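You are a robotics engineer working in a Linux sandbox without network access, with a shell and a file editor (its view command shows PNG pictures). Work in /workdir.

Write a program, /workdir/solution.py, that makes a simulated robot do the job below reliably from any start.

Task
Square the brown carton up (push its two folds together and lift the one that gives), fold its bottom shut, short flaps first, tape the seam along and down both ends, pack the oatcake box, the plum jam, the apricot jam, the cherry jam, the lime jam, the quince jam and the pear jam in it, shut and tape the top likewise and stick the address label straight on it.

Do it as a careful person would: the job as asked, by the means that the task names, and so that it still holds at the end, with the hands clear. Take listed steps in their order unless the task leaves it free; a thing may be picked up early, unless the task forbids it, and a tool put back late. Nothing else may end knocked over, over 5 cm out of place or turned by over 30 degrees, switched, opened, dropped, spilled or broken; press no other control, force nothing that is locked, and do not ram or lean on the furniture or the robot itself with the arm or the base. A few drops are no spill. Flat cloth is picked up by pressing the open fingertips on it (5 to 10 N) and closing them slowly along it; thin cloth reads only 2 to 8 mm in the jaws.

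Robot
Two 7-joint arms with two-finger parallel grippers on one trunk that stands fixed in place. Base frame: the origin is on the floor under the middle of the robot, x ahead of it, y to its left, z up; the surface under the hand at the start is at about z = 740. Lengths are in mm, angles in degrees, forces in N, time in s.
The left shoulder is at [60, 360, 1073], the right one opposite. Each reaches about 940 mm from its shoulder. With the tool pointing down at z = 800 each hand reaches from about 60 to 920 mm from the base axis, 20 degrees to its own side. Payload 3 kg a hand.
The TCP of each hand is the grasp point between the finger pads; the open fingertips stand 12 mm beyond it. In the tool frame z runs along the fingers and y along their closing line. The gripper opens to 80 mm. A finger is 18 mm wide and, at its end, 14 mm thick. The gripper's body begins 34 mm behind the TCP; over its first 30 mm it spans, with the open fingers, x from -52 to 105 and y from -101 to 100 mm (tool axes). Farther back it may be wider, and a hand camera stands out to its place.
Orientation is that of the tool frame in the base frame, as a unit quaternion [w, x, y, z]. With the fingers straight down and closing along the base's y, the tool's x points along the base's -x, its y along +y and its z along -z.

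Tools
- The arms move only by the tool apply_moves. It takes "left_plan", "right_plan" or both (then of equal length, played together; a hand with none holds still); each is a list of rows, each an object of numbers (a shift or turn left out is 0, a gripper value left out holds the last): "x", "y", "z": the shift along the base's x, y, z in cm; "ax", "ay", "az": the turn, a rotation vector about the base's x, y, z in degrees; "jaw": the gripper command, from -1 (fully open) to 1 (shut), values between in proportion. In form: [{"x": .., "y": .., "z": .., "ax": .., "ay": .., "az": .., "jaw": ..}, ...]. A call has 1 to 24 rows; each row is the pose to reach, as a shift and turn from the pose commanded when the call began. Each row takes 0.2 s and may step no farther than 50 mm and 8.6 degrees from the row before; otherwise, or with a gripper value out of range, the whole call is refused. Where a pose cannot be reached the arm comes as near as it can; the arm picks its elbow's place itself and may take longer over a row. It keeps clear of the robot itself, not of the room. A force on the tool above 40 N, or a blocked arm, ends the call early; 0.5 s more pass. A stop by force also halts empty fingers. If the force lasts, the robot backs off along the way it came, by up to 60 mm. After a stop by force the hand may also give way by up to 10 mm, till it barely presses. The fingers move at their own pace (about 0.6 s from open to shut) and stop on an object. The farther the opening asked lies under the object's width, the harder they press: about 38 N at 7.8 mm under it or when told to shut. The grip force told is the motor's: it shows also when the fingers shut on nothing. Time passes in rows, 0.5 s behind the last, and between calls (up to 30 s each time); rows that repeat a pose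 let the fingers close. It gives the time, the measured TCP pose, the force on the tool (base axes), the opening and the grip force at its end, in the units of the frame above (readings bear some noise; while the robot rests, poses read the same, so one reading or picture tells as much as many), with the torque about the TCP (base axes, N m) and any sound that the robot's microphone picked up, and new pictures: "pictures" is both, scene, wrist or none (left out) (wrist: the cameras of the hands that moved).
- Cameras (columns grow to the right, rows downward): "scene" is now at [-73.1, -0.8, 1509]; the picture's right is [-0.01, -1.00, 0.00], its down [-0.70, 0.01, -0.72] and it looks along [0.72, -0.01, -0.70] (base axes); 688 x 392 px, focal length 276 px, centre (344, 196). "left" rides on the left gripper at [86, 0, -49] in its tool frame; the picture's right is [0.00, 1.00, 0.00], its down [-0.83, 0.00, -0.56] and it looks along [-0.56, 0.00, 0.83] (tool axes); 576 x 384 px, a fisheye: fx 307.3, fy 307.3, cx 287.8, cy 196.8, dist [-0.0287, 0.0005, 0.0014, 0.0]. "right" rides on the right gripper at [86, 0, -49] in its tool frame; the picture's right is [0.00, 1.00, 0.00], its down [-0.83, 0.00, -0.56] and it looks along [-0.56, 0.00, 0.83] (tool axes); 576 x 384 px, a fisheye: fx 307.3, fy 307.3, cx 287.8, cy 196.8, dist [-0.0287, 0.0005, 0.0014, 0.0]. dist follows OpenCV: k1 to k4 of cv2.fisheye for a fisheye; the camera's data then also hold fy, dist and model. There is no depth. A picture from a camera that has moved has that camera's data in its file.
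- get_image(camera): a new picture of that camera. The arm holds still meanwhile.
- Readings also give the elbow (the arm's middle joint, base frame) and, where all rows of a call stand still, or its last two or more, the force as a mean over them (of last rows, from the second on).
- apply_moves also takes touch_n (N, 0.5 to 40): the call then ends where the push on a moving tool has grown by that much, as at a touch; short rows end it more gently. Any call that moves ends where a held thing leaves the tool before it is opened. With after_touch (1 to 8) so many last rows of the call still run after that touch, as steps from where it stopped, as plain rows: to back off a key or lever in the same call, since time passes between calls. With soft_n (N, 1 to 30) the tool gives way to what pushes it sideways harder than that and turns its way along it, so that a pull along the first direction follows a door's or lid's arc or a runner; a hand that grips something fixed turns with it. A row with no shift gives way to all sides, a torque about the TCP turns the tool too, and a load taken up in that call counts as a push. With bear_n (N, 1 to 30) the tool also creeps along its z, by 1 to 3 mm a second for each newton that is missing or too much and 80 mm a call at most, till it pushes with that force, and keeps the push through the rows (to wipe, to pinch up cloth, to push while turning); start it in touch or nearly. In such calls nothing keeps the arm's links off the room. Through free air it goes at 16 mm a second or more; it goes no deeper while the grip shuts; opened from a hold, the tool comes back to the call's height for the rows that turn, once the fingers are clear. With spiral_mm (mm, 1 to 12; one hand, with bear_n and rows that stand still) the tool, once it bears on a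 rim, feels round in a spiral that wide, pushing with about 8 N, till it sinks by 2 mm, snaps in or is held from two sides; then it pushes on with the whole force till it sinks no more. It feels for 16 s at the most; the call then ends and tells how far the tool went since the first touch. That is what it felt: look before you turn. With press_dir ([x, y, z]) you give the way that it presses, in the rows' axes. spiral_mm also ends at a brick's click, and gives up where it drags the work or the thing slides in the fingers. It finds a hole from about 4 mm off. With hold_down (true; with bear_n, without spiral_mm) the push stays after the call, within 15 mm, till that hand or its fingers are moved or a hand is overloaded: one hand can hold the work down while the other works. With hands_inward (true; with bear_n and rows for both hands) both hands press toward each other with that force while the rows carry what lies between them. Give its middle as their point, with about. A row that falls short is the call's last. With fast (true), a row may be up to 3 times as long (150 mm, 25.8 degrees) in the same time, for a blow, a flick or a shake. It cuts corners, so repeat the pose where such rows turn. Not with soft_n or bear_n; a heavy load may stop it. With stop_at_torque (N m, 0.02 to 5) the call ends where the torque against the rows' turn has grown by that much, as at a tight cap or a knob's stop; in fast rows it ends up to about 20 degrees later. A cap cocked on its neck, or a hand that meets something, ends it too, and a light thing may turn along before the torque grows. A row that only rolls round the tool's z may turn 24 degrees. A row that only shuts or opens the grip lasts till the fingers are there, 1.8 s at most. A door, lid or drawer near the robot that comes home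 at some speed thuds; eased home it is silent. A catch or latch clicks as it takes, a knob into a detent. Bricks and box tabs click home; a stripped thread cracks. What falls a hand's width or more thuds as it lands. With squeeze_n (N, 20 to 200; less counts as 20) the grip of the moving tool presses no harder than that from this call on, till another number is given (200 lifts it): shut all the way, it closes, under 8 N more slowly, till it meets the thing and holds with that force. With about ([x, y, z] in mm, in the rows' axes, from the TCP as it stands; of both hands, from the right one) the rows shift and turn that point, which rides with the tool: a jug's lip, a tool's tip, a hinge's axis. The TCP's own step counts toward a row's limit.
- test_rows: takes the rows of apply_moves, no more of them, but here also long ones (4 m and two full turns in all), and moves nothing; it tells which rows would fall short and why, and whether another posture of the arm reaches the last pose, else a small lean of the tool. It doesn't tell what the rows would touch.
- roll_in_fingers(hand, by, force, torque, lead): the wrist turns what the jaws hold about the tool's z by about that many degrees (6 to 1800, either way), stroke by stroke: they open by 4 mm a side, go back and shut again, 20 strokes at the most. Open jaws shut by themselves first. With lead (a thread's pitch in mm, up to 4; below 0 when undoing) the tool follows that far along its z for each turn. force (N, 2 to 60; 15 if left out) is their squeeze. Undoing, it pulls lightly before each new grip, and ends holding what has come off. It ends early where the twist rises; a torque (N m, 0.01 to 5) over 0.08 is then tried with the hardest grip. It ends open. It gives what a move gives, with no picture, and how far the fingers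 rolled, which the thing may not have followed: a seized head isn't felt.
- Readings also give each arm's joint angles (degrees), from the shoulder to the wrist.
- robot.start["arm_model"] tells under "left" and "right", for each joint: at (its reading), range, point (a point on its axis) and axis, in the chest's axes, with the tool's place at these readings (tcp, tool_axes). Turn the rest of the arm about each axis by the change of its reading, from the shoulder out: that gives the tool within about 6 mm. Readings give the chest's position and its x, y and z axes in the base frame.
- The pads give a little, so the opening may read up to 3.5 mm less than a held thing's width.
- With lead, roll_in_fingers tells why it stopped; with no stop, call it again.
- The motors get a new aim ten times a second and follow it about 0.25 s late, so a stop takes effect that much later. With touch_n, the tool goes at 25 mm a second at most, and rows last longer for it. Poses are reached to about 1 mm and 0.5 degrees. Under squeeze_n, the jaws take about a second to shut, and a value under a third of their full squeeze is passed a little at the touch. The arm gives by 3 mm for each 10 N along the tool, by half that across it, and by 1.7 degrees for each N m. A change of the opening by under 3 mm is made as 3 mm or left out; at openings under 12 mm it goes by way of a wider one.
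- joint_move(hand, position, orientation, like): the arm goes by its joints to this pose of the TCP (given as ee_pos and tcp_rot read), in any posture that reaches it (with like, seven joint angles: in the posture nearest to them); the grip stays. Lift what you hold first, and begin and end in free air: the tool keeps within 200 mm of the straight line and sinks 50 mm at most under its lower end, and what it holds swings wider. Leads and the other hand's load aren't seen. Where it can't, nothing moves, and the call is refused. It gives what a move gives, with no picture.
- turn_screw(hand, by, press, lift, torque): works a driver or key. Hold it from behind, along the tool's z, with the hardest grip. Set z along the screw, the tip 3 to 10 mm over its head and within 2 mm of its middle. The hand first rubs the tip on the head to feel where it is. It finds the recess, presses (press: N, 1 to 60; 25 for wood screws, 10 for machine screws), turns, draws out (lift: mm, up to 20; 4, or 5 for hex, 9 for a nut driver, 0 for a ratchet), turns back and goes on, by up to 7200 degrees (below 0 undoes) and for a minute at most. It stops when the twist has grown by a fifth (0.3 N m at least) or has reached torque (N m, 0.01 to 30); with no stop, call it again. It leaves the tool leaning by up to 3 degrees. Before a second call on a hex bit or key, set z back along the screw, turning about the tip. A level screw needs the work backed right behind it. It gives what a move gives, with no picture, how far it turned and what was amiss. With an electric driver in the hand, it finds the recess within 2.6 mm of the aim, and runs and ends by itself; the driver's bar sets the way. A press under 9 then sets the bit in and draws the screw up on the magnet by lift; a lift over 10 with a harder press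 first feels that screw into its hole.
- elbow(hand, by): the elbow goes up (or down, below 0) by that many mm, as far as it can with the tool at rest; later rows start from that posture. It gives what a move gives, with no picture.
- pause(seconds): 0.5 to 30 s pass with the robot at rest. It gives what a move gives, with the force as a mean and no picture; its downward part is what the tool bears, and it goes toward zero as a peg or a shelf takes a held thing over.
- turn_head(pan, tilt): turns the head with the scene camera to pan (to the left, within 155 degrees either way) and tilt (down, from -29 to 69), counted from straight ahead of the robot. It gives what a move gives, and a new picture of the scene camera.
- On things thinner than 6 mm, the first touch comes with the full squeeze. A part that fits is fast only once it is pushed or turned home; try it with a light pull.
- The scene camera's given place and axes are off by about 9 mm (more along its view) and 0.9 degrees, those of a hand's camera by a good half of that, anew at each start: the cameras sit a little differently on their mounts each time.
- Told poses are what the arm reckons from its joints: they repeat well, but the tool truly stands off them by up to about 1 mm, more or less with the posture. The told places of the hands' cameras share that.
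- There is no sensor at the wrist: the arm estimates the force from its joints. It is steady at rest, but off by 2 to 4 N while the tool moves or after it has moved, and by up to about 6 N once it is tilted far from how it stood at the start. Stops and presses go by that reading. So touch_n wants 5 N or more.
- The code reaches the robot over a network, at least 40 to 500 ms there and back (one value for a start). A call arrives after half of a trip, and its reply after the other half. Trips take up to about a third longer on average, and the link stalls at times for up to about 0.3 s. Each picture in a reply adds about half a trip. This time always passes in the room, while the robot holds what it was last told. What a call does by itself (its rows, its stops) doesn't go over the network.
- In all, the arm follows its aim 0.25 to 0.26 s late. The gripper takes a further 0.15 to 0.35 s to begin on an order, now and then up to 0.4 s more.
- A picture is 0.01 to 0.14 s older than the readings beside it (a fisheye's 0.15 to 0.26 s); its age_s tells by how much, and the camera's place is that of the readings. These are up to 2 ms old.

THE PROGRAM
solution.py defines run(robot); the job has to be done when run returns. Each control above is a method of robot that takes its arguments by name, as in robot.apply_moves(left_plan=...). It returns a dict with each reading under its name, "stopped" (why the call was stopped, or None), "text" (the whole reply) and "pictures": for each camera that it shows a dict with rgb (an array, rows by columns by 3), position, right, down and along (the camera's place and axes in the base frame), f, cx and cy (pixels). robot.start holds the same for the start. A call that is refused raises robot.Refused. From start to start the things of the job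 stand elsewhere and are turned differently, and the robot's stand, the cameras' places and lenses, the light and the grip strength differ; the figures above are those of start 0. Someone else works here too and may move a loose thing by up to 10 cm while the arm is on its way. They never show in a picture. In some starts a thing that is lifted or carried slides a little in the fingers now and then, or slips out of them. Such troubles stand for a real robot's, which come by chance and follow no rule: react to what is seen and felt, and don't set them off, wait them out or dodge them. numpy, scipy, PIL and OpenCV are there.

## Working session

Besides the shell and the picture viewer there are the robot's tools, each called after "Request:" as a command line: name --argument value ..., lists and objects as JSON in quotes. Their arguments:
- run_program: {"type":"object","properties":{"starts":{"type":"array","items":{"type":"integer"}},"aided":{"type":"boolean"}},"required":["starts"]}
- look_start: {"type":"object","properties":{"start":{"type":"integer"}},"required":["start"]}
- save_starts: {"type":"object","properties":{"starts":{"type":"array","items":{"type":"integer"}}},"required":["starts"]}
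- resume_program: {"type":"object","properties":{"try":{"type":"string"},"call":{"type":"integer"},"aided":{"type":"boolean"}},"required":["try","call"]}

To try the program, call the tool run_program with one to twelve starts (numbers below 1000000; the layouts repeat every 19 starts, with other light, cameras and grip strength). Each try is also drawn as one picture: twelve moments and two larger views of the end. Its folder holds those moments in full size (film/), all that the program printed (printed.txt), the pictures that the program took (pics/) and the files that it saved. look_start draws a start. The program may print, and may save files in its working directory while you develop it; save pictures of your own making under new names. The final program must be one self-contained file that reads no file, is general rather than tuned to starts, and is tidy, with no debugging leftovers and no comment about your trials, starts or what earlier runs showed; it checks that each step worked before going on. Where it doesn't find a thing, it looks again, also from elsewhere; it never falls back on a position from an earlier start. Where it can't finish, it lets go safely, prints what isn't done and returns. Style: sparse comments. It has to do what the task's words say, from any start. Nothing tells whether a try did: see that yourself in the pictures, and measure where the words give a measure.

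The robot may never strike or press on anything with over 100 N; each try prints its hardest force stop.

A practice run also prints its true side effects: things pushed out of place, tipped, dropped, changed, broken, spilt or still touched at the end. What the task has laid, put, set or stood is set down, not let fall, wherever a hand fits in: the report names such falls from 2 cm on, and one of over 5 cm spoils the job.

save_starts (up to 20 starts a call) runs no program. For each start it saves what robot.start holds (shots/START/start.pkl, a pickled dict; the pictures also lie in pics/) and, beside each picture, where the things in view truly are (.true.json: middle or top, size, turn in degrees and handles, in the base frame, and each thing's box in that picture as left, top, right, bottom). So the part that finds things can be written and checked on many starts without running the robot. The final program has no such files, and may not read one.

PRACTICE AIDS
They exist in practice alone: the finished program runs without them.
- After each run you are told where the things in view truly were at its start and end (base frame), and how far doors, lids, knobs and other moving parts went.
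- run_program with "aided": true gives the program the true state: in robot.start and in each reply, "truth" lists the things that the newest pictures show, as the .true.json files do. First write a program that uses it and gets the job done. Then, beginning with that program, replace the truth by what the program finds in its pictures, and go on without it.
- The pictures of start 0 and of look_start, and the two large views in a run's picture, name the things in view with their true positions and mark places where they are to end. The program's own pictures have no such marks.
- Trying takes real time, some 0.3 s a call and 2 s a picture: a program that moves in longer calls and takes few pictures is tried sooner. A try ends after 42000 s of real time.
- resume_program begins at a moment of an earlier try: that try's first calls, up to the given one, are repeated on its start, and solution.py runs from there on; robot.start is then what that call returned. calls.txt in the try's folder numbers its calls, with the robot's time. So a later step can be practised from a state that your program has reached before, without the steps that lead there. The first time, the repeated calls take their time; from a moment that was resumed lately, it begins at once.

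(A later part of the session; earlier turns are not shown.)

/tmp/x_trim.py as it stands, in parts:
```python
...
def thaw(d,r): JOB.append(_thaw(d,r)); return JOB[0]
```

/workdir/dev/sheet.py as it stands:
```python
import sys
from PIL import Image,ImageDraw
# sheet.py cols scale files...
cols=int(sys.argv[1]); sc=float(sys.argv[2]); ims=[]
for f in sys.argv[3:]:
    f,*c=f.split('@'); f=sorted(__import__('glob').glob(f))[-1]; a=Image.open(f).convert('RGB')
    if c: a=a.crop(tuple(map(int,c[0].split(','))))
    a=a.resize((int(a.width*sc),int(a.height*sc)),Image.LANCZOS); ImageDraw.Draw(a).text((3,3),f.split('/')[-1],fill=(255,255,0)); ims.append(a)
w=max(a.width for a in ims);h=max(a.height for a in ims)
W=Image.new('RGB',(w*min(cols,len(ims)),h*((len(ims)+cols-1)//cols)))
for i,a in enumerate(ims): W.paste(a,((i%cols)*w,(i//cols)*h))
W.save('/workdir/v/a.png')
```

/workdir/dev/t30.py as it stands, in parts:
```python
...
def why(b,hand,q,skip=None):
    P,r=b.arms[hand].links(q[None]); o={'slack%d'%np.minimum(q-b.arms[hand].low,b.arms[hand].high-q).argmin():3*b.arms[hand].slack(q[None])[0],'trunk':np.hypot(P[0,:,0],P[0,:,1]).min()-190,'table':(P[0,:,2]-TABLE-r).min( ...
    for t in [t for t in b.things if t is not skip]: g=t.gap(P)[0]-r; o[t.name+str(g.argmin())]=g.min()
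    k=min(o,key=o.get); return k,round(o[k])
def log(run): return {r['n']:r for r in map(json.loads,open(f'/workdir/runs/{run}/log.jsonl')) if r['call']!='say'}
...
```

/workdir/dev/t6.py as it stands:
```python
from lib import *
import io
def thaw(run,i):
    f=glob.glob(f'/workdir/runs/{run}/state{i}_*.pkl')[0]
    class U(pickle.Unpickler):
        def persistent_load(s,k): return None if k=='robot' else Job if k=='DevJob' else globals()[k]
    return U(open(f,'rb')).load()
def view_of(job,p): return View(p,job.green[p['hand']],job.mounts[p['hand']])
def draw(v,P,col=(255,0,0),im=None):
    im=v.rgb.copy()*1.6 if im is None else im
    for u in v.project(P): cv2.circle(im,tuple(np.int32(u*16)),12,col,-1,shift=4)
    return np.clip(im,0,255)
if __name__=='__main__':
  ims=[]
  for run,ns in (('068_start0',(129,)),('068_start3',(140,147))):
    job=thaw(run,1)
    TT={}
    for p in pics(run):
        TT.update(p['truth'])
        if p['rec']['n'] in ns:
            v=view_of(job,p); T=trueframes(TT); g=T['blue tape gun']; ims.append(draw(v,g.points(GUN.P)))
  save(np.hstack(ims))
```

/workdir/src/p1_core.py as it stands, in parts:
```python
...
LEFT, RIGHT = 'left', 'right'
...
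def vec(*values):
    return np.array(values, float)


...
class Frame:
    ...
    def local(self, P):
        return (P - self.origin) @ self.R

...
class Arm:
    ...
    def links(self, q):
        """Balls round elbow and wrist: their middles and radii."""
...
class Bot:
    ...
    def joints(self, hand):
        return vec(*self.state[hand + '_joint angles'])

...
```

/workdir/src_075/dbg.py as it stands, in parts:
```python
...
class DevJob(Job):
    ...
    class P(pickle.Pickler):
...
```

View /workdir/v/a.png

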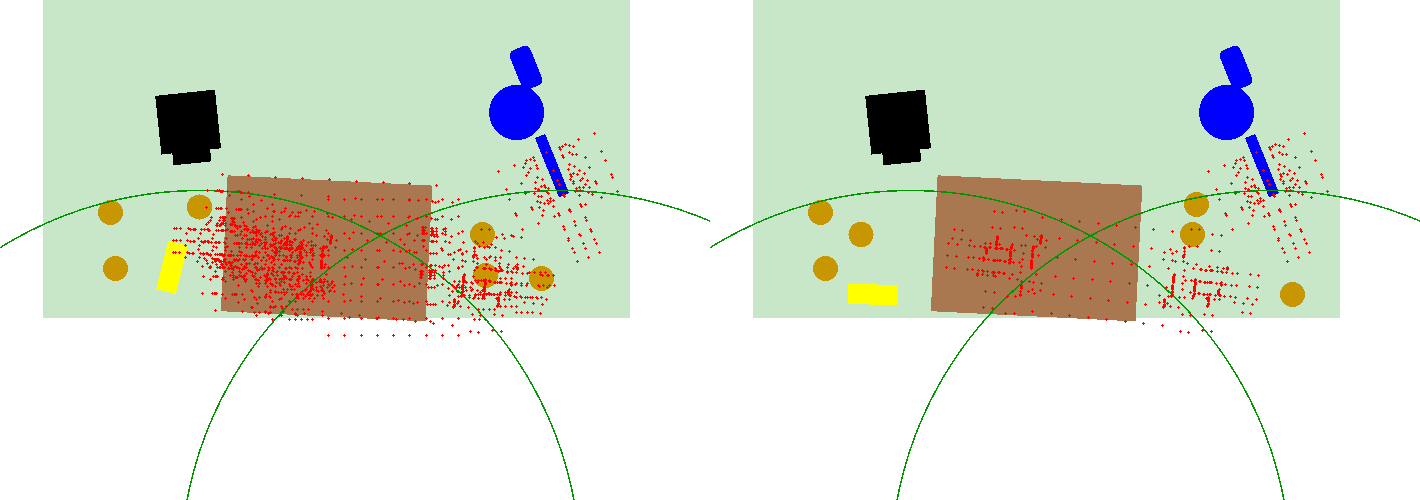

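Request:
resume_program --try "075_start14" --call 183 --aided true

```text
start 14: the program ran to its end; ended at 570 s after 90 calls; force stops 0; side effects: parcel gun is still touched; picture: runs/077_start14/film.png
truly, at the start (base frame, mm): oatcake box middle [723.0, 428.0, 770.0], turned -12.0 degrees; brown carton inside top [643.0, 123.0, 828.0], turned -92.0 degrees; plum jam middle [598.0, 420.0, 772.0], turned 108.0 degrees; apricot jam middle [602.0, 526.0, 772.0], turned -135.0 degrees; cherry jam middle [663.0, 308.0, 772.0], turned -134.0 degrees; lime jam middle [613.0, -225.0, 772.0], turned 7.0 degrees; quince jam middle [582.0, -362.0, 772.0], turned -105.0 degrees; pear jam middle [702.0, -201.0, 772.0], turned -88.0 degrees; address label middle [865.0, 324.0, 815.0], turned -95.0 degrees; brown carton back wall middle [680.0, -49.0, 752.0], turned to 178.0 degrees (shut 90.0, open 0.0); brown carton back bottom flap middle [587.0, -45.0, 752.0], turned to 0.0 degrees (shut 90.0, open 0.0); brown carton back top flap middle [774.0, -53.0, 752.0], turned to 0.0 degrees (shut 90.0, open 0.0); brown carton left bottom flap middle [599.0, 160.0, 749.0], turned to 0.0 degrees (shut 90.0, open 0.0); brown carton front bottom flap middle [594.0, 125.0, 742.0], turned to 0.0 degrees (shut 90.0, open 0.0); blue tape gun middle [856.0, -295.0, 769.0], turned 4.0 degrees; brown carton front top flap middle [782.0, 117.0, 742.0], turned to 0.0 degrees (shut 90.0, open 0.0)
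truly, at the end (base frame, mm): brown carton middle [532.0, -56.0, 876.0], turned -104.0 degrees; oatcake box middle [723.0, 428.0, 770.0], turned -12.0 degrees; brown carton inside top [616.0, -77.0, 921.0], turned -104.0 degrees; plum jam middle [598.0, 420.0, 772.0], turned 108.0 degrees; apricot jam middle [602.0, 526.0, 772.0], turned -135.0 degrees; cherry jam middle [804.0, 504.0, 772.0], turned -134.0 degrees; lime jam middle [734.0, -421.0, 772.0], turned 6.0 degrees; quince jam middle [650.0, -421.0, 772.0], turned -105.0 degrees; pear jam middle [578.0, -410.0, 772.0], turned -88.0 degrees; address label middle [865.0, 324.0, 815.0], turned -95.0 degrees; blue tape gun middle [855.0, -294.0, 851.0], turned 4.0 degrees; brown carton back top flap middle [700.0, -98.0, 783.0], turned to 0.7 degrees (shut 90.0, open 0.0); brown carton right top flap middle [586.0, -195.0, 787.0], turned to -0.0 degrees (shut 90.0, open 0.0); brown carton right bottom flap middle [597.0, -153.0, 923.0], turned to 89.9 degrees (shut 90.0, open 0.0); brown carton back bottom flap middle [658.0, -88.0, 927.0], turned to 90.1 degrees (shut 90.0, open 0.0); brown carton front bottom flap middle [573.0, -66.0, 927.0], turned to 90.2 degrees (shut 90.0, open 0.0)
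truly, parts that move: brown carton back wall turns from 90 (shut) to 0 (open) degrees: 178 at the start, 90.1 to 178 on the way, 90.1 at the end; brown carton back bottom flap turns from 90 (shut) to 0 (open) degrees: 0 at the start, 0 to 90.1 on the way, 90.1 at the end; brown carton back top flap turns from 90 (shut) to 0 (open) degrees: 0 at the start, -0.2 to 0.7 on the way, 0.7 at the end; brown carton left bottom flap turns from 90 (shut) to 0 (open) degrees: 0 at the start, 0 to 90 on the way, 89.9 at the end; brown carton front bottom flap turns from 90 (shut) to 0 (open) degrees: 0 at the start, 0 to 90.3 on the way, 90.2 at the end; brown carton front top flap turns from 90 (shut) to 0 (open) degrees: 0 at the start, -1.1 to 1.3 on the way, -1 at the end; brown carton right bottom flap turns from 90 (shut) to 0 (open) degrees: 86.8 at the start, 86.8 to 90 on the way, 89.9 at the end; brown carton right wall turns from 90 (shut) to 0 (open) degrees: 89.9 at the start, 89.9 to 89.9 on the way, 89.9 at the end
FAIL 5 taping the bottom 271 <lambda>:1733>tape:1588>run_tape:1636>return_gun:1450>handle:1317>errand:1448>put_on_table:1311 Trouble('no place for the tape gun')
```

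```bash
cd /workdir; python3 dev/lg.py 077_start14 180 275 | grep -v -E "pause|get_i" | cut -c1-210; python3 dev/sheet.py 2 1 $(ls runs/077_start14/p*_left.png | head -2)
```

```text
183 STEP 5 taping the bottom wall 0
184 apply travel:747>play:1866>play:238 l[673 218 1098]F[0 0 0]w80 r[813 -316 814]F[0 0 -1]w56 
185 apply glide:751>play:1866>play:238 l[673 218 1099]F[0 0 0]w80 r[812 -316 835]F[-1 1 0]w56 
187 refind tape gun True moved 1.6 err [-1.5  0.2 -0.5]
188 apply pick:1267>play:1866>play:238 l[673 218 1098]F[0 -1 0]w80 r[812 -314 798]F[0 0 0]w56 
189 apply feel:274>play:1866>play:238 l[673 218 1099]F[0 -1 0]w80 r[812 -314 769]F[0 1 0]w56 
190 apply grip:268>play:1866>play:238 l[673 218 1098]F[0 -1 0]w80 r[812 -314 769]F[-1 1 0]w22 
191 apply shift:264>play:1866>play:238 l[673 218 1098]F[0 -1 0]w80 r[812 -314 856]F[0 0 -5]w22 
192 apply travel:747>play:1866>play:238 l[693 194 1092]F[0 0 0]w0 r[812 -314 856]F[0 0 -4]w22 
193 apply travel:747>play:1866>play:238 l[710 171 1086]F[2 0 0]w0 r[812 -314 856]F[-1 -1 -4]w22 
194 apply glide:751>play:1866>play:238 l[711 171 1085]F[1 -1 0]w0 r[811 -315 996]F[0 1 -5]w22 
195 apply travel:747>play:1866>play:238 l[711 171 1085]F[1 -1 1]w0 r[683 -157 1116]F[0 0 -6]w22 
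196 apply travel:747>play:1866>play:238 l[710 171 1086]F[1 -1 0]w0 r[570 -20 1220]F[0 0 -5]w22 
197 apply get_ready:1605>play:1866>play:238 l[711 11 1086]F[0 0 0]w0 r[570 -20 1220]F[0 0 -5]w22 
199 GUN bot.play(behind, step=25 centre [-42.9  17.4  13.8] handle [ 45.7   0.4 -14.4] pitch 17.7 tz 0.14 [ 0.4  0.2 -5.2] [-0.2  0.5 -0.2]
201 apply get_ready:1606>play:1866>play:238 l[615 11 1085]F[3 0 -2]w0 r[569 -20 1219]F[-1 0 -4]w22 
203 GUN bot.play(push, step=8, r centre [-45.8  17.8  -5.1] handle [47.5  0.2  5.3] pitch -6.3 tz 0.13 [-1.3  0.2 -3.5] [ 3.2  0.4 -1.7]
205 apply get_ready:1607>play:1866>play:238 l[634 201 1085]F[0 -1 1]w0 r[570 -20 1219]F[0 0 -5]w22 
207 GUN bot.play(off, step=25) centre [-45.8  17.2  -5.2] handle [47.7  0.   4.7] pitch -6.0 tz 0.14 [-0.2  0.2 -5.2] [ 0.2 -1.2  0.8]
208 apply get_ready:1610>play:1866>play:238 l[634 201 1085]F[0 0 0]w0 r[573 -275 1163]F[1 2 -5]w22 
210 GUN bot.play(legs[0], frame, centre [-45.4  17.5  -5.1] handle [47.5  1.2  5.5] pitch -6.5 tz 0.13 [ 0.9  1.9 -4.6] [ 0.3 -0.3  0.2]
211 apply travel:747>play:1866>play:238 l[636 116 1068]F[1 1 0]w80 r[574 -275 1163]F[1 2 -6]w22 
212 apply travel:747>play:1866>play:238 l[638 38 1051]F[1 -1 1]w80 r[574 -275 1163]F[2 2 -6]w22 
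213 apply run_tape:1615>play:1866>play:238 l[637 37 999]F[0 -1 1]w80 r[573 -275 1163]F[1 2 -6]w22 
215 GUN bot.play(near, frame) centre [-45.6  17.9  -5.1] handle [47.1  0.8  5.2] pitch -6.4 tz 0.13 [ 1.1  1.9 -5.8] [ 0.4 -0.8  1.3]
216 apply run_tape:1616>play:1866>play:238 l[638 38 945]F[1 0 10]w41 r[573 -275 1163]F[1 2 -6]w22 
218 GUN bot.play(shut, frame, re centre [-45.7  17.7  -5. ] handle [47.3  0.9  4.3] pitch -5.7 tz 0.13 [ 0.9  1.9 -5.7] [ 1.1 -0.3 10.5]
219 apply run_tape:1618>play:1866>play:238 l[638 38 945]F[1 0 11]w42 r[564 -321 1003]F[1 1 -4]w22 
221 GUN bot.play(down, frame, st centre [-45.5  17.5  -4.9] handle [48.1  0.6  4.3] pitch -5.6 tz 0.11 [ 0.6  1.2 -4. ] [ 1.  -0.3 10.7]
222 apply run_tape:1620>play:1866>play:238 l[638 38 945]F[1 1 10]w42 r[571 -289 1003]F[0 -4 -4]w22 
224 GUN bot.play(meet, frame, st centre [-45.3  18.3  -5.3] handle [46.8 -0.8  5. ] pitch -6.4 tz 0.11 [-0.5 -3.8 -4.1] [ 0.9  0.6 10.5]
225 apply run_tape:1621>play:1866>play:238 l[639 38 945]F[1 1 10]w42 r[577 -257 1087]F[1 -1 -4]w22 heard: rip, rip
226 apply run_tape:1621>play:1866>play:238 l[639 38 944]F[2 1 9]w39 r[591 -190 1122]F[0 0 5]w22 heard: rip
228 GUN bot.play(up, frame, step centre [-47.1  17.4  -5.5] handle [46.   1.   5.1] pitch -6.5 tz 0.14 [-0.1 -0.4  5.1] [1.9 1.3 8.7]
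229 apply run_tape:1624>play:1866>play:238 l[639 38 944]F[2 1 9]w39 r[608 -105 1121]F[1 -1 5]w22 heard: rip, rip, rip
231 GUN bot.play(first, frame, s centre [-45.8  18.2  -5.3] handle [47.   0.9  5.2] pitch -6.4 tz 0.14 [ 0.6 -0.9  4.8] [1.8 1.4 8.8]
232 apply run_tape:1625>play:1866>play:238 l[638 38 952]F[1 0 0]w39 r[608 -105 1121]F[0 -1 5]w22 
234 GUN bot.play(ease, frame, st centre [-46.8  18.5  -5.6] handle [47.1  0.8  5. ] pitch -6.5 tz 0.14 [ 0.4 -0.7  5.2] [ 1.   0.2 -0.5]
235 apply run_tape:1626>play:1866>play:238 l[661 383 1230]F[0 -1 0]w80 r[608 -105 1121]F[1 0 5]w22 
237 GUN bot.play(aside, frame) centre [-46.6  17.5  -5.7] handle [46.4  0.9  5. ] pitch -6.6 tz 0.14 [ 0.6 -0.1  5. ] [-0.3 -0.6 -0.3]
238 apply run_tape:1627>play:1866>play:238 l[661 382 1229]F[0 0 0]w80 r[635 25 1129]F[1 0 9]w22 heard: rip, rip
239 apply run_tape:1627>play:1866>play:238 l[661 382 1229]F[0 0 0]w80 r[661 154 1112]F[1 0 3]w22 heard: rip, rip
240 apply run_tape:1627>play:1866>play:238 l[661 382 1229]F[0 0 0]w80 r[677 238 1043]F[0 1 -1]w22 
242 GUN bot.play(second, frame,  centre [-45.9  18.1  -5.8] handle [46.2 -0.7  5.8] pitch -7.1 tz 0.06 [-0.4  1.2 -1.2] [ 0.5 -0.2 -0.5]
243 apply run_tape:1628>play:1866>play:238 l[614 -79 963]F[0 -1 1]w80 r[677 238 1043]F[0 1 -1]w22 
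245 GUN bot.play(back, frame) centre [-46.   18.2  -5.6] handle [46.2 -0.4  6. ] pitch -7.1 tz 0.06 [-0.1  0.8 -1.2] [ 0.4 -0.6  1.2]
246 apply run_tape:1629>play:1866>play:238 l[614 -79 944]F[0 1 7]w80 r[677 238 1043]F[0 0 -1]w22 
248 GUN bot.play(stay, frame, st centre [-45.9  18.   -5.7] handle [46.2 -0.5  5.9] pitch -7.1 tz 0.06 [ 0.4  0.5 -1.3] [0.4 0.8 7. ]
249 apply run_tape:1630>play:1866>play:238 l[613 -82 943]F[-1 -6 7]w80 r[678 254 980]F[4 12 4]w29 
251 GUN bot.play(end, frame, ste centre [-34.4  30.9  -5.1] handle [ 47.9 -16.3   5.8] pitch -7.6 tz 0.05 [ 3.6 12.5  4.5] [-1.1 -5.5  7. ]
252 apply run_tape:1631>play:1866>play:238 l[613 -80 943]F[0 -3 7]w80 r[678 243 1022]F[0 1 -5]w25 heard: snap
254 GUN bot.play(cut, frame, ste centre [-45.6  11.2  -4.1] handle [49.2  9.2  4.3] pitch -5.1 tz 0.10 [ 0.2  1.  -5.3] [-0.2 -2.6  7.3]
255 apply run_tape:1632>play:1866>play:238 l[599 23 1219]F[1 -1 -1]w80 r[678 242 1023]F[0 1 -6]w25 
257 GUN bot.play(rise, frame) centre [-45.4  10.8  -4.5] handle [49.4  8.9  3.9] pitch -5.0 tz 0.10 [ 0.   1.2 -5.5] [ 0.6 -0.9 -0.6]
258 apply run_tape:1634>play:1866>play:238 l[668 412 1250]F[1 0 0]w80 r[678 242 1023]F[0 1 -5]w25 
260 GUN bot.play(leave, frame) centre [-45.6  10.8  -4.3] handle [49.2  8.7  4.1] pitch -5.1 tz 0.10 [-0.2  1.1 -5.1] [ 0.9 -0.5  0.3]
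261 apply handle:1317>play:1866>play:238 l[668 412 1250]F[0 0 0]w80 r[599 -145 1234]F[0 2 -5]w22 
263 GUN self.handle(RIGHT, lambd centre [-45.   17.6  -4.6] handle [48.1  0.9  3.7] pitch -5.1 tz 0.14 [ 0.4  1.6 -5.4] [-0.2 -0.4 -0.4]
264 apply travel:747>play:1866>play:238 l[667 412 1250]F[0 -1 -1]w80 r[714 -235 1054]F[0 1 -6]w22 
265 apply travel:747>play:1866>play:238 l[668 412 1250]F[0 -1 -1]w80 r[812 -314 856]F[-1 1 -5]w22 
266 apply feel:274>play:1866>play:238 l[668 412 1250]F[1 -1 0]w80 r[820 -316 793]F[-1 1 -6]w22 the right forearm leant on something, up to 45 N / hardest press of base, trunk or arm so far: 45 N / row 18 (right
267 apply put:1288>play:1866>play:238 l[668 412 1250]F[0 -1 0]w80 r[811 -314 855]F[1 1 -5]w22 the right forearm leant on something, up to 15 N / hardest press of base, trunk or arm so far: 45 N
268 apply glide:751>play:1866>play:238 l[668 412 1250]F[0 -1 0]w80 r[811 -314 895]F[0 3 -4]w22 hardest press of base, trunk or arm so far: 45 N
269 apply travel:747>play:1866>play:238 l[668 412 1250]F[0 -1 0]w80 r[811 -314 856]F[0 2 -5]w22 hardest press of base, trunk or arm so far: 45 N
270 apply feel:274>play:1866>play:238 l[668 412 1250]F[1 -1 0]w80 r[818 -316 792]F[-1 1 -4]w22 the right forearm leant on something, up to 45 N / hardest press of base, trunk or arm so far: 45 N / row 18 (right
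271 apply put:1288>play:1866>play:238 l[668 412 1250]F[1 -1 0]w80 r[810 -313 855]F[0 1 -5]w22 the right forearm leant on something, up to 14 N / hardest press of base, trunk or arm so far: 45 N
271 FAIL <lambda>:1733>tape:1588>run_tape:1636>return_gun:1450>handle:1317>errand:1448>put_on_table:1311 Trouble('no place for the tape gun')
```

View /workdir/v/a.png

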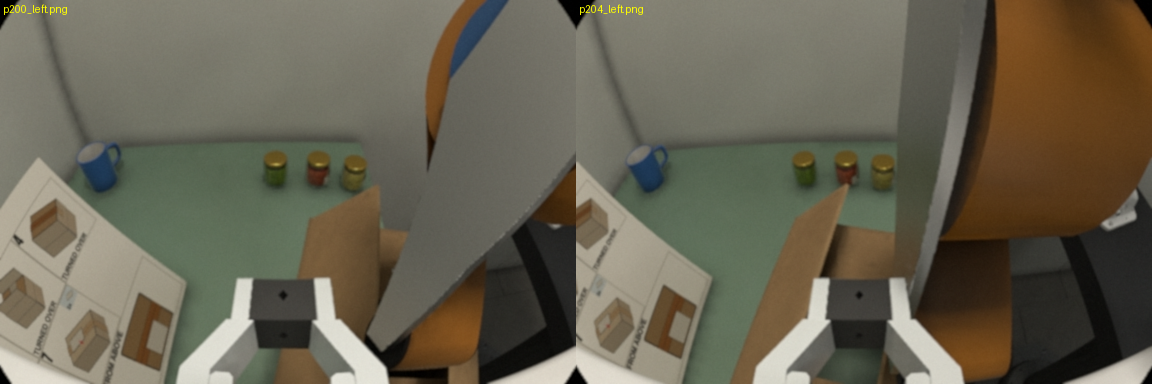

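```bash
cd /workdir/dev; cat > t31.py <<'P'
from t30 import *
job=thaw('077_start14',5); b=job.bot; L=log('077_start14')
b.things.remove(job.gun)
for n in (189,191,261,264,265,266,267,270):
    b.state=L[n]; q=b.joints(RIGHT); P,r=b.arms[RIGHT].links(q[None]); print(n,q,why(b,RIGHT,q),L[n]['right_elbow'],L[n]['right_wrist_torque']); 
    if n==266: print(np.c_[P[0],r]); print(L[n]['note'])
print(b.table.x,b.table.y,b.half_width)
P
python3 t31.py; cd ..; python3 dev/sheet.py 2 1 $(ls runs/077_start14/film/* | tail -3) runs/077_start14/p272_left.png
```

```text
189 [ 4.4 55.  -1.1 84.5  2.1 26.6 -1.2] ('flat carton4', 28) [365.0, -338.0, 1187.2] [-0.04, 0.07, 0.06]
191 [ 4.9 44.9 -1.6 88.2  1.5 33.2 -0.8] ('flat carton4', 40) [341.0, -338.1, 1237.8] [0.01, 0.25, -0.07]
261 [  44.5  -14.8  -12.2  136.1 -128.4   58.1  -55.1] ('wall', 83) [70.0, -374.1, 1399.1] [0.32, -0.05, -0.14]
264 [ 36.4  12.6 -31.4 117.6 -88.    7.2   7.4] ('slack5', 121) [195.9, -312.9, 1366.0] [-0.31, -0.11, 0.03]
265 [ 2.9 44.9  0.8 88.2 -0.9 32.8  0.6] ('flat carton4', 42) [341.0, -344.9, 1239.0] [-0.18, 0.33, -0.16]
266 [ 2.9 52.9  0.5 84.8 -0.7 26.9  0.9] ('flat carton4', 31) [361.1, -344.0, 1198.1] [-0.27, 0.21, -0.11]
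[[ 311.8 -347.2 1263.4   75. ]
 [ 422.4 -341.  1253.1   75. ]
 [ 358.1 -284.1 1198.1   72. ]
 [ 364.8 -403.9 1197.2   72. ]
 [ 676.1 -259.7  969.    60. ]
 [ 684.5 -389.4  969.2   60. ]
 [ 756.2 -319.6 1024.3   58. ]]
the right forearm leant on something, up to 45 N / hardest press of base, trunk or arm so far: 45 N / stopped in row 18 (right hand): the arm was blocked (forearm on something outside); the commanded pose is now the measured one
267 [ 2.6 44.9  1.  88.4 -0.9 32.9  0. ] ('flat carton4', 43) [341.0, -345.9, 1237.9] [-0.2, 0.35, 0.04]
270 [ 2.7 52.8  0.7 85.1 -0.8 26.9  0.3] ('flat carton4', 32) [361.0, -344.9, 1198.0] [-0.2, 0.36, -0.08]
529.9999999999999 35.00000000000014 600.0
```

View /workdir/v/a.png

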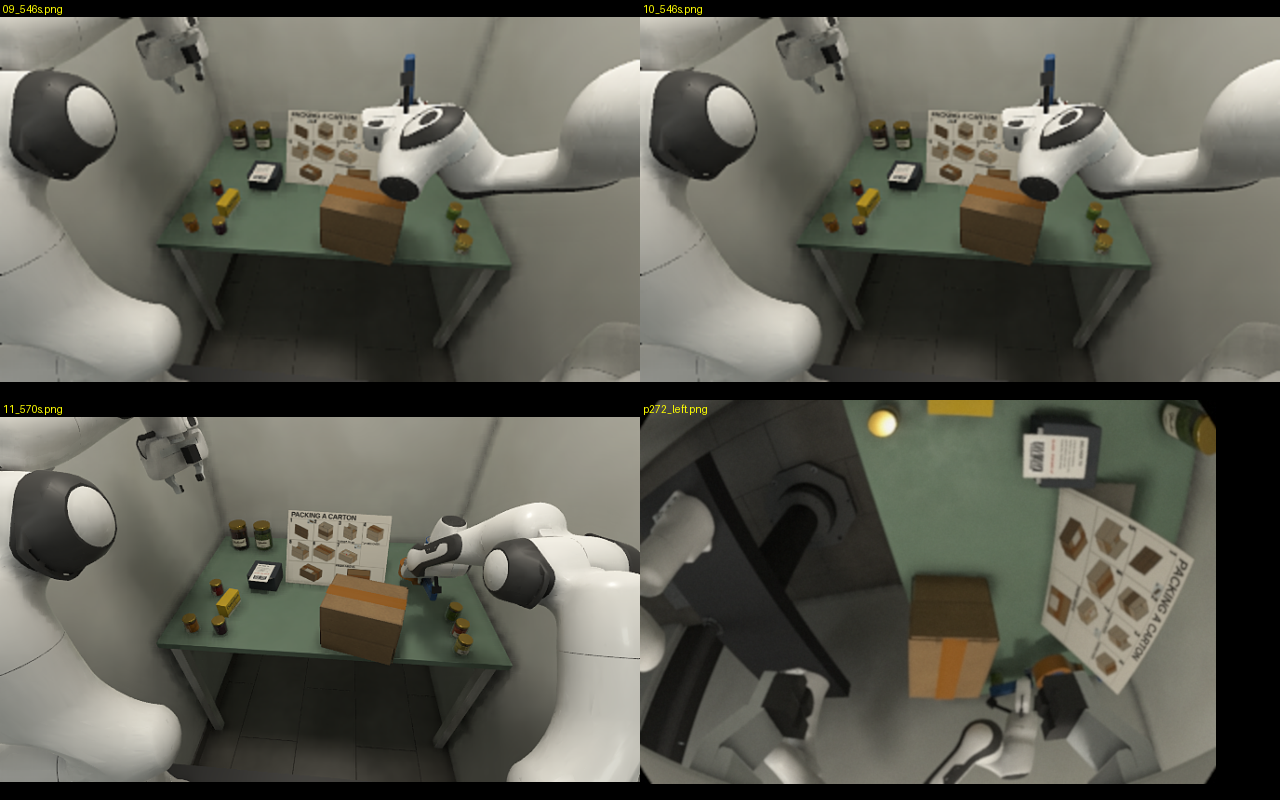

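```bash
cd /workdir/dev; cat > t32.py <<'P'
from t30 import *
import sys
run=sys.argv[1]; job=thaw(run,int(sys.argv[2])); b=job.bot; L=log(run); f=job.carton.frame; print(f.x,f.y,f.yaw)
for n,r in L.items():
    if r.get('truth'):
        T={t['name']:t for t in r['truth']}; g=T.get('blue tape gun')
        print(n,r['camera'][0],{k[13:22]:f.local(vec(*t['centre'])) for k,t in T.items() if k.startswith('brown') and ('bottom' in k or 'wall' in k or 'inside' in k)},[t['yaw'] for k,t in T.items() if k=='brown carton'])
P
python3 t32.py 077_start14 5 | cut -c1-260; cat t17.py; python3 t17.py 072 075 074 2>&1 | cut -c1-230
```

```text
623.4165271075659 -29.539087160702227 -11.446666666666667
import json,glob,re,sys,numpy as np
from scipy.spatial.transform import Rotation as Ro
for f in sorted(glob.glob(f'/workdir/runs/{sys.argv[1]}*/log.jsonl')):
    line=[];last=None
    for l in open(f):
        r=json.loads(l); w=r.get('where','')
        if r['call']=='apply_moves' and 'run_tape' in w and 'get_ready' not in w and 'return_gun' not in w:
            m=re.search(r'heard: ([a-z, ]+)',r['note']); s=''.join(x[0].upper() if x[0]=='s' else x[0] for x in m[1].replace(' ','').split(',')) if m else ''
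            p=r['right_ee_pos']; F=r['right_contact_force']
            if last is None or np.linalg.norm(np.subtract(p,last))>.5 or s:
                line.append(f"{'P' if 'press' in w else ''}({F[1]:.0f},{F[2]:.0f},{r['right_wrist_torque'][0]:.1f}){s}")
            last=p; n=r['n']
        elif line and r['call']!='say': print(f.split('/')[-2],n,' '.join(line)); line=[]; last=None
072_start0 165 (-3,-4,0.0) (-8,-5,-1.1) (-4,-5,-0.4)rr (-4,1,0.1)r P(-4,3,0.1) (-5,4,0.1)rr (-5,14,-0.9)r (-3,6,-1.2)rr (-2,1,-0.6)rr (3,-4,0.5)rr (-3,-4,0.1)S (-2,-5,0.1) (-2,-6,0.0)
072_start0 386 (-2,-3,-0.1) (-8,-3,-1.1)r (-4,-4,-0.3)Srr (-4,2,0.1)r (-3,3,0.3)rr (-5,13,-0.9)r (-3,6,-1.3)rr (-3,-0,-0.5)rr (6,-3,0.8)rrSr (-2,-4,0.2)rS (-1,-4,0.1)
072_start11 191 (1,-7,0.5) (-5,-7,-0.8) (1,-9,-0.1)rr (-2,-0,0.4)r (-2,1,0.5)rrr (-2,10,-0.6)r (1,2,-0.8)rr (-0,-3,-0.2)rr (0,-2,-0.2) (6,-6,0.8)rr (2,-6,0.4) (3,-6,0.3)S
072_start13 170 (2,-2,0.4) (-4,-0,-0.2) (2,-3,0.3)r (-1,5,0.9)r (0,5,0.8)rr (2,4,0.8) (0,13,-0.3)r (1,6,-0.2)rr (1,2,0.2)r (4,1,0.1)r (5,-2,1.0)rr (1,-2,0.7)S (2,-2,0.6) (3,-2,0.6)
072_start13 401 (2,-2,0.5) (-4,-2,-0.3)r (1,-4,0.3)Sr (0,3,0.6)Sr (-1,5,0.7)rrr (-1,12,-0.3)r (1,6,-0.3)rr (1,1,0.0)r (1,1,-0.0)r (7,0,1.2)rrSr (0,-2,0.5) (1,-2,0.7) (3,-1,0.5)S
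072_start13 443 (3,-2,0.4) (-3,-1,-0.3) (1,-2,0.4) (1,-1,0.5) (-0,7,0.7) (-1,13,-0.4) (1,7,-0.3) (0,3,-0.1) (1,5,-0.1) (7,-0,1.2) (1,-2,0.6) (3,-2,0.6)
072_start3 168 (-6,-5,0.1) (-12,-2,-1.0) (-7,-4,-0.1)rr (-6,-0,0.2) P(-6,3,0.4)r (-6,2,0.4)rrr (-7,15,-0.7)r (-7,6,-1.1)rr (-6,1,-0.4)rr (-5,0,-0.3) (-1,-4,0.7)rr (-6,-3,0.3)S (-5,-4,0.3) (-5,-4,0.2)
072_start3 388 (-4,-2,0.1) (-12,-3,-1.1)r (-6,-2,-0.2)Srr (-6,-1,0.1) P(-6,2,0.3)r (-7,6,0.5)rrr (-8,17,-0.7)r (-7,8,-1.2)rr (-6,2,-0.4)rr (0,-2,0.9)rrSr (-5,-5,0.3)rS (-3,-3,0.1)Traceback (most recent call last):
  File "/workdir/dev/t32.py", line 7, in <module>
    print(n,r['camera'][0],{k[13:22]:f.local(vec(*t['centre'])) for k,t in T.items() if k.startswith('brown') and ('bottom' in k or 'wall' in k or 'inside' in k)},[t['yaw'] for k,t in T.items() if k=='brown carton'])
                                                  ~^^^^^^^^^^
KeyError: 'centre'
```

```bash
cd /workdir/dev; sed -i "s/if k.startswith('brown') and (/if k.startswith('brown') and 'centre' in t and (/" t32.py; python3 t32.py 077_start14 5 | cut -c1-260; python3 t17.py 07[45] 2>&1 | cut -c1-230; python3 lg.py 075_start14 CARTON | tail -4
```

```text
623.4165271075659 -29.539087160702227 -11.446666666666667
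187 r {'left bott': array([  0.7,  80.3, 926. ]), 'left wall': array([  0.2, 123. , 876. ]), 'right wal': array([   1.5, -120.6,  876. ]), 'front bot': array([-55.8,   1.5, 958. ])} [-101.0]
199 r {'back bott': array([ 57.3,   2. , 958. ]), 'left bott': array([  0.7,  80.3, 926. ]), 'front bot': array([-55.8,   1.5, 958. ]), 'back wall': array([ 87.9,   2. , 876. ]), 'right bot': array([  0.8, -76.8, 926. ])} [-101.0]
200 l {'back bott': array([ 57.3,   2. , 958. ]), 'left bott': array([  0.7,  80.3, 926. ]), 'front bot': array([-55.8,   1.5, 958. ]), 'back wall': array([ 87.9,   2. , 876. ]), 'right bot': array([  0.8, -76.8, 926. ])} [-101.0]
203 r {'front bot': array([-55.8,   1.5, 958. ]), 'back bott': array([ 57.3,   2. , 958. ]), 'left bott': array([  0.7,  80.3, 926. ]), 'right bot': array([  0.8, -76.8, 926. ]), 'back wall': array([ 87.9,   2. , 876. ])} [-101.0]
204 l {'front bot': array([-55.8,   1.5, 958. ]), 'back bott': array([ 57.3,   2. , 958. ]), 'left bott': array([  0.7,  80.3, 926. ]), 'right bot': array([  0.8, -76.8, 926. ]), 'back wall': array([ 87.9,   2. , 876. ])} [-101.0]
207 r {'left bott': array([  0.7,  80.3, 926. ]), 'front bot': array([-55.8,   1.5, 958. ]), 'back bott': array([ 57.3,   2. , 958. ]), 'right bot': array([  0.8, -76.8, 926. ]), 'back wall': array([ 87.9,   2. , 876. ])} [-101.0]
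210 r {'left bott': array([  0.7,  80.3, 926. ]), 'front bot': array([-55.8,   1.5, 958. ]), 'back bott': array([ 57.3,   2. , 958. ]), 'right bot': array([  0.8, -76.8, 926. ]), 'back wall': array([ 87.9,   2. , 876. ])} [-101.0]
215 r {'left bott': array([  0.7,  80.3, 926. ]), 'front bot': array([-55.8,   1.5, 958. ]), 'back bott': array([ 57.3,   2. , 958. ]), 'right bot': array([  0.8, -76.8, 926. ]), 'back wall': array([ 87.9,   2. , 876. ])} [-101.0]
218 r {'left bott': array([  0.7,  80.3, 923. ]), 'back bott': array([ 45.2,   1.5, 927. ]), 'front bot': array([-42.5,   1.1, 927. ]), 'back wall': array([ 87.9,   2. , 876. ]), 'right bot': array([  0.8, -76.8, 923. ])} [-101.0]
221 r {'left bott': array([  0.7,  80.3, 923. ]), 'back bott': array([ 45.2,   1.5, 927. ]), 'front bot': array([-42.5,   1.1, 927. ]), 'back wall': array([ 87.9,   2. , 876. ]), 'right bot': array([  0.8, -76.8, 923. ])} [-101.0]
224 r {'left bott': array([  0.7,  80.3, 923. ]), 'back bott': array([ 45. ,   2.5, 927. ]), 'front bot': array([-42.7,   2.1, 927. ]), 'back wall': array([ 87.9,   2. , 876. ]), 'right bot': array([  0.8, -76.8, 923. ]), 'right wal': array([   1.3, -119.6,  8
228 r {'left bott': array([ -0.5,  81. , 923. ]), 'back bott': array([ 44. ,   2.3, 927. ]), 'front bot': array([-43.7,   1.9, 927. ]), 'back wall': array([ 86.9,   1.8, 876. ]), 'right bot': array([  0.8, -76.8, 923. ])} [-101.0]
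231 r {'left bott': array([ -0.5,  81. , 923. ]), 'back bott': array([ 44. ,   2.3, 927. ]), 'front bot': array([-43.7,   1.9, 927. ]), 'back wall': array([ 86.9,   1.8, 876. ]), 'right bot': array([  0.8, -76.8, 923. ])} [-101.0]
234 r {'left bott': array([ -0.5,  81. , 923. ]), 'back bott': array([ 44. ,   2.3, 927. ]), 'front bot': array([-43.7,   1.9, 927. ]), 'back wall': array([ 86.9,   1.8, 876. ]), 'right bot': array([  0.8, -76.8, 923. ])} [-101.0]
237 r {'right bot': array([  0.8, -76.8, 923. ]), 'back bott': array([ 44. ,   2.3, 927. ]), 'front bot': array([-43.7,   1.9, 927. ]), 'left bott': array([ -0.5,  81. , 923. ]), 'back wall': array([ 86.9,   1.8, 876. ])} [-101.0]
242 r {'left wall': array([ -0., 124., 876.]), 'left bott': array([  0.5,  81.2, 923. ]), 'back bott': array([ 44. ,   2.3, 927. ]), 'front bot': array([-43.7,   1.9, 927. ]), 'back wall': array([ 86.9,   1.8, 876. ])} [-101.0]
245 r {'right bot': array([  0.8, -76.8, 923. ]), 'front bot': array([-43.7,   1.9, 927. ]), 'back bott': array([ 44. ,   2.3, 927. ]), 'back wall': array([ 86.9,   1.8, 876. ]), 'left bott': array([  0.5,  81.2, 923. ]), 'left wall': array([ -0., 124., 876.])
248 r {'right bot': array([  1.8, -76.6, 923. ]), 'front bot': array([-42.7,   2.1, 927. ]), 'back bott': array([ 45. ,   2.5, 927. ]), 'back wall': array([ 87.9,   2. , 876. ]), 'left bott': array([  0.7,  80.3, 923. ]), 'left wall': array([  1. , 124.2, 876.
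251 r {'right bot': array([ -1.8, -98.8, 923. ]), 'back bott': array([ 43.7, -21.2, 927. ]), 'front bot': array([-43.4, -19.5, 927. ]), 'left bott': array([  2.1,  58.1, 923. ]), 'back wall': array([ 86.6, -21.7, 876. ]), 'left wall': array([  3.6, 101.3, 876.
254 r {'front bot': array([-42. , -46.7, 927. ]), 'back bott': array([ 45.5, -50.4, 927. ]), 'right bot': array([  -2.2, -127.4,  923. ]), 'left bott': array([  5.7,  30.3, 923. ]), 'back wall': array([ 88.8, -52.9, 876. ])} [-104.0]
257 r {'left bott': array([  5.7,  30.3, 923. ]), 'front bot': array([-42.2, -45.7, 927. ]), 'back bott': array([ 45.5, -50.4, 927. ]), 'right bot': array([  -2.4, -126.4,  923. ]), 'back wall': array([ 88.6, -51.9, 876. ])} [-104.0]
260 r {'left bott': array([  5.7,  30.3, 923. ]), 'front bot': array([-42.2, -45.7, 927. ]), 'back bott': array([ 45.5, -50.4, 927. ]), 'back wall': array([ 88.6, -51.9, 876. ])} [-104.0]
263 r {'right bot': array([  -2.4, -126.4,  923. ]), 'back bott': array([ 45.5, -50.4, 927. ]), 'front bot': array([-42.2, -45.7, 927. ]), 'left bott': array([  5.7,  30.3, 923. ]), 'back wall': array([ 88.6, -51.9, 876. ]), 'left wall': array([  7.2,  73.4, 8
272 l {'back wall': array([ 88.6, -51.9, 876. ]), 'right bot': array([  -1.4, -126.2,  923. ]), 'back bott': array([ 45.5, -50.4, 927. ]), 'front bot': array([-42.2, -45.7, 927. ])} [-104.0]
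273 r {'back wall': array([ 88.6, -51.9, 876. ]), 'right bot': array([  -1.4, -126.2,  923. ]), 'back bott': array([ 45.5, -50.4, 927. ])} [-104.0]
074_start13 402 (0,-4,0.3) (-5,-2,-0.3)r (0,-2,0.2)Srr (-0,3,0.7)r (-0,5,0.8)rrr (-0,11,0.1)rr (-0,7,-0.2)rr (1,1,0.1) (5,-3,1.1)rrSr (2,-1,0.6) (2,-1,0.6) (2,-2,0.6)S
074_start13 447 (1,-0,0.3) (-4,-1,-0.4)r (1,-2,0.4)Srr (-1,-2,0.3) P(0,2,0.5)r P(0,9,0.7) (0,7,0.9)rrr (-1,10,-0.0)rr (0,7,-0.1)rr (2,0,0.2) (6,-1,1.1)rrSr (1,-2,0.6) (2,-2,0.6) (2,-2,0.4)S
075_start10 230 (2,-4,-0.2) (-4,-4,-0.9) (-0,-3,-0.2) (1,-4,-0.2) P(1,-1,-0.1) P(1,2,0.0) (0,3,0.1) (0,5,-0.5) (1,2,-0.6) (2,1,-0.7) (8,-3,0.6) (0,-4,0.3) (1,-5,0.1) (1,-4,0.0)
075_start10 272 (2,-3,-0.3) (-6,-4,-0.8) (-1,-4,-0.4)rr (0,3,0.1)r (0,2,0.2)rr (-0,9,-0.6)rr (0,4,-0.7)rr (1,-2,-0.2) (2,-2,-0.4) (6,-4,0.7)rr (2,-4,0.1) (1,-4,0.0)S
075_start10 515 (2,-4,-0.3) (-6,-4,-0.9)r (-1,-3,-0.2)Srr (2,-1,0.1) P(2,2,0.2)r (1,3,0.1)rrr (0,3,0.2) (1,10,-0.6)rr (1,4,-0.6)rr (1,-1,-0.3) (6,-4,0.7)rrSr (1,-4,0.2) (2,-4,0.1) (1,-4,-0.1)S
075_start14 216 (1,-5,0.0) (-3,-5,-0.5) (1,-5,-0.0) (1,-4,0.1) P(2,-3,0.2) P(2,-1,0.3) P(1,3,0.4) (0,1,0.3) (2,3,-0.1) (1,1,-0.4) (3,-2,-0.3) (1,-3,0.1) (7,6,-1.1) (1,-5,0.3) (2,-6,0.3) (1,-5,0.2)
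075_start14 272 (2,-5,0.0) (-3,-5,-0.4) (0,-6,-0.0) (1,-5,0.2) P(1,-5,0.2) P(1,-2,0.3) P(0,1,0.4) P(1,1,0.4) (0,2,0.4) (0,6,-0.4) (-0,4,-0.5) (2,-0,-0.5) (1,-2,-0.2) (7,-4,1.0) (0,-5,0.3) (2,-5,0.2)
075_start2 186 (-2,-4,-0.0) (-9,-3,-0.8) (-5,-2,-0.1)rrr (-3,-2,0.3) P(-4,4,0.5) (-4,6,0.5)rrr (-4,8,-0.2)rr (-2,5,-0.3)rr (-2,-0,-0.2) (-1,-0,-0.2) (4,-4,0.9)rr (-2,-3,0.3) (-3,-4,0.2)S
075_start2 494 (-3,-3,0.1) (-9,-2,-0.6)r (-2,-4,-0.1)Srr (-3,-3,0.0) P(-4,4,0.2)r (-3,4,0.4)rr (-3,4,0.5)r (-4,7,-0.2)rr (-4,4,-0.4)rr (-2,-1,-0.0) (2,-3,0.8)rSr (-2,-3,0.5)rS (-1,-2,0.2)
075_start4 200 (-1,-2,0.0) (-7,-1,-0.9) (-4,-1,-0.2)rr (-0,0,0.2) P(-1,4,0.3)r (-2,5,0.3)rrr (-2,9,-0.4)rr (-2,6,-0.5)rr (-3,1,-0.3) (3,-1,0.8)rr (-1,-2,0.3) (-0,-3,0.1)S
075_start4 436 (-1,-1,-0.1) (-7,-1,-0.8)r (-3,-1,-0.2)Srr (-0,-0,0.3) P(-1,4,0.4)r (-1,6,0.3)rrr (-2,9,-0.3)rr (-2,6,-0.5)rr (0,2,-0.2) (0,2,-0.1) (7,-2,1.1)rrSr (-1,-3,0.2)S (-2,-2,0.3) (-1,-2,0.1)
075_start7 175 (-2,-1,-0.2) (-9,-1,-0.9) (-6,-2,-0.6)rr (-3,6,0.3)r (-3,7,0.3)rr (-3,7,0.3)r (-4,12,-0.6)rr (-4,7,-0.7)rr (-4,4,-0.6) (-2,2,-0.5) (8,12,-1.8) (-3,-3,-0.1)S (-3,-1,0.2) (-1,-3,-0.1)
075_start7 229 (-2,-2,-0.2) (-8,0,-1.1) (-4,-1,-0.3)rr (-3,2,0.0) P(-4,5,0.1)r (-4,6,0.2)rrr (-4,8,-0.4)rr (-3,5,-0.5)rr (-3,1,-0.5) (4,-2,0.8)rr (-2,-2,0.1)S (-3,-2,0.1) (-2,-2,0.1)
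075_start7 460 (-2,-2,-0.1) (-8,-2,-1.1)r (-3,-1,-0.0)Srr (-4,4,0.2)r (-3,6,0.3)rrr (-3,10,-0.4)rr (-3,7,-0.6)rr (-3,3,-0.5) (4,-0,1.1)rrSr (-3,-2,0.2) (-2,-2,0.2)
075_start8 180 (-2,-3,0.2) (-6,-1,-0.3) (-3,-2,0.3)rr (-0,5,0.7)r (-4,4,0.6)rr (-2,5,0.9) (-2,8,0.1)rr (-2,4,0.1)rr (-0,0,0.2) (3,-2,1.2)rr (-2,-2,0.9) (0,-3,0.8) (-1,-2,0.6)S
075_start8 427 (-1,-3,0.2) (-9,-2,-0.3) (-2,-2,0.3) (-1,0,0.6) P(-2,3,0.7) (-3,9,1.0) (-2,4,0.5) (-1,2,0.1) (-3,2,0.1) (-3,1,0.3) (5,-0,1.2) (-2,-1,0.8) (-1,-2,0.8) (-1,-2,0.6)
075_start8 496 (-1,-3,0.5) (-8,-1,-0.2) (-4,-3,0.4) (-2,1,0.6) (-3,4,0.6) (-3,1,0.2) (-3,2,0.1) (-2,2,-0.0) (4,-0,1.0) (-1,-1,0.7) (-0,-2,0.7)
183 CARTON bottom 2 guess (623.8, -27.6, -11.3) [87, 87, 44, 44] got (623.4, -29.5, -11.4) [84, 87, 44, 44] 0.8 true (624.5, -28.5, -11.1) [87, 87, 44, 44] [89.9]
226 CARTON bottom 2 guess (623.4, -29.5, -11.4) [90, 90, 90, 90] got (622.1, -35.9, -14.2) [86, 88, 54, 54] 0.75 true (622.5, -36.5, -14.0) [89, 89, 53, 53] [88.0]
239 CARTON bottom 2 guess (622.0, -29.2, -10.2) [86, 88, 54, 54] got (620.6, -28.5, -10.2) [86, 86, 52, 52] 0.81 true (622.0, -28.0, -9.9) [87, 87, 52, 52] [89.9]
282 CARTON bottom 2 guess (620.6, -28.5, -10.2) [90, 90, 90, 90] got (620.0, -29.7, -11.1) [86, 86, 54, 54] 0.75 true (621.0, -29.5, -11.4) [89, 89, 53, 53] [88.4]
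```

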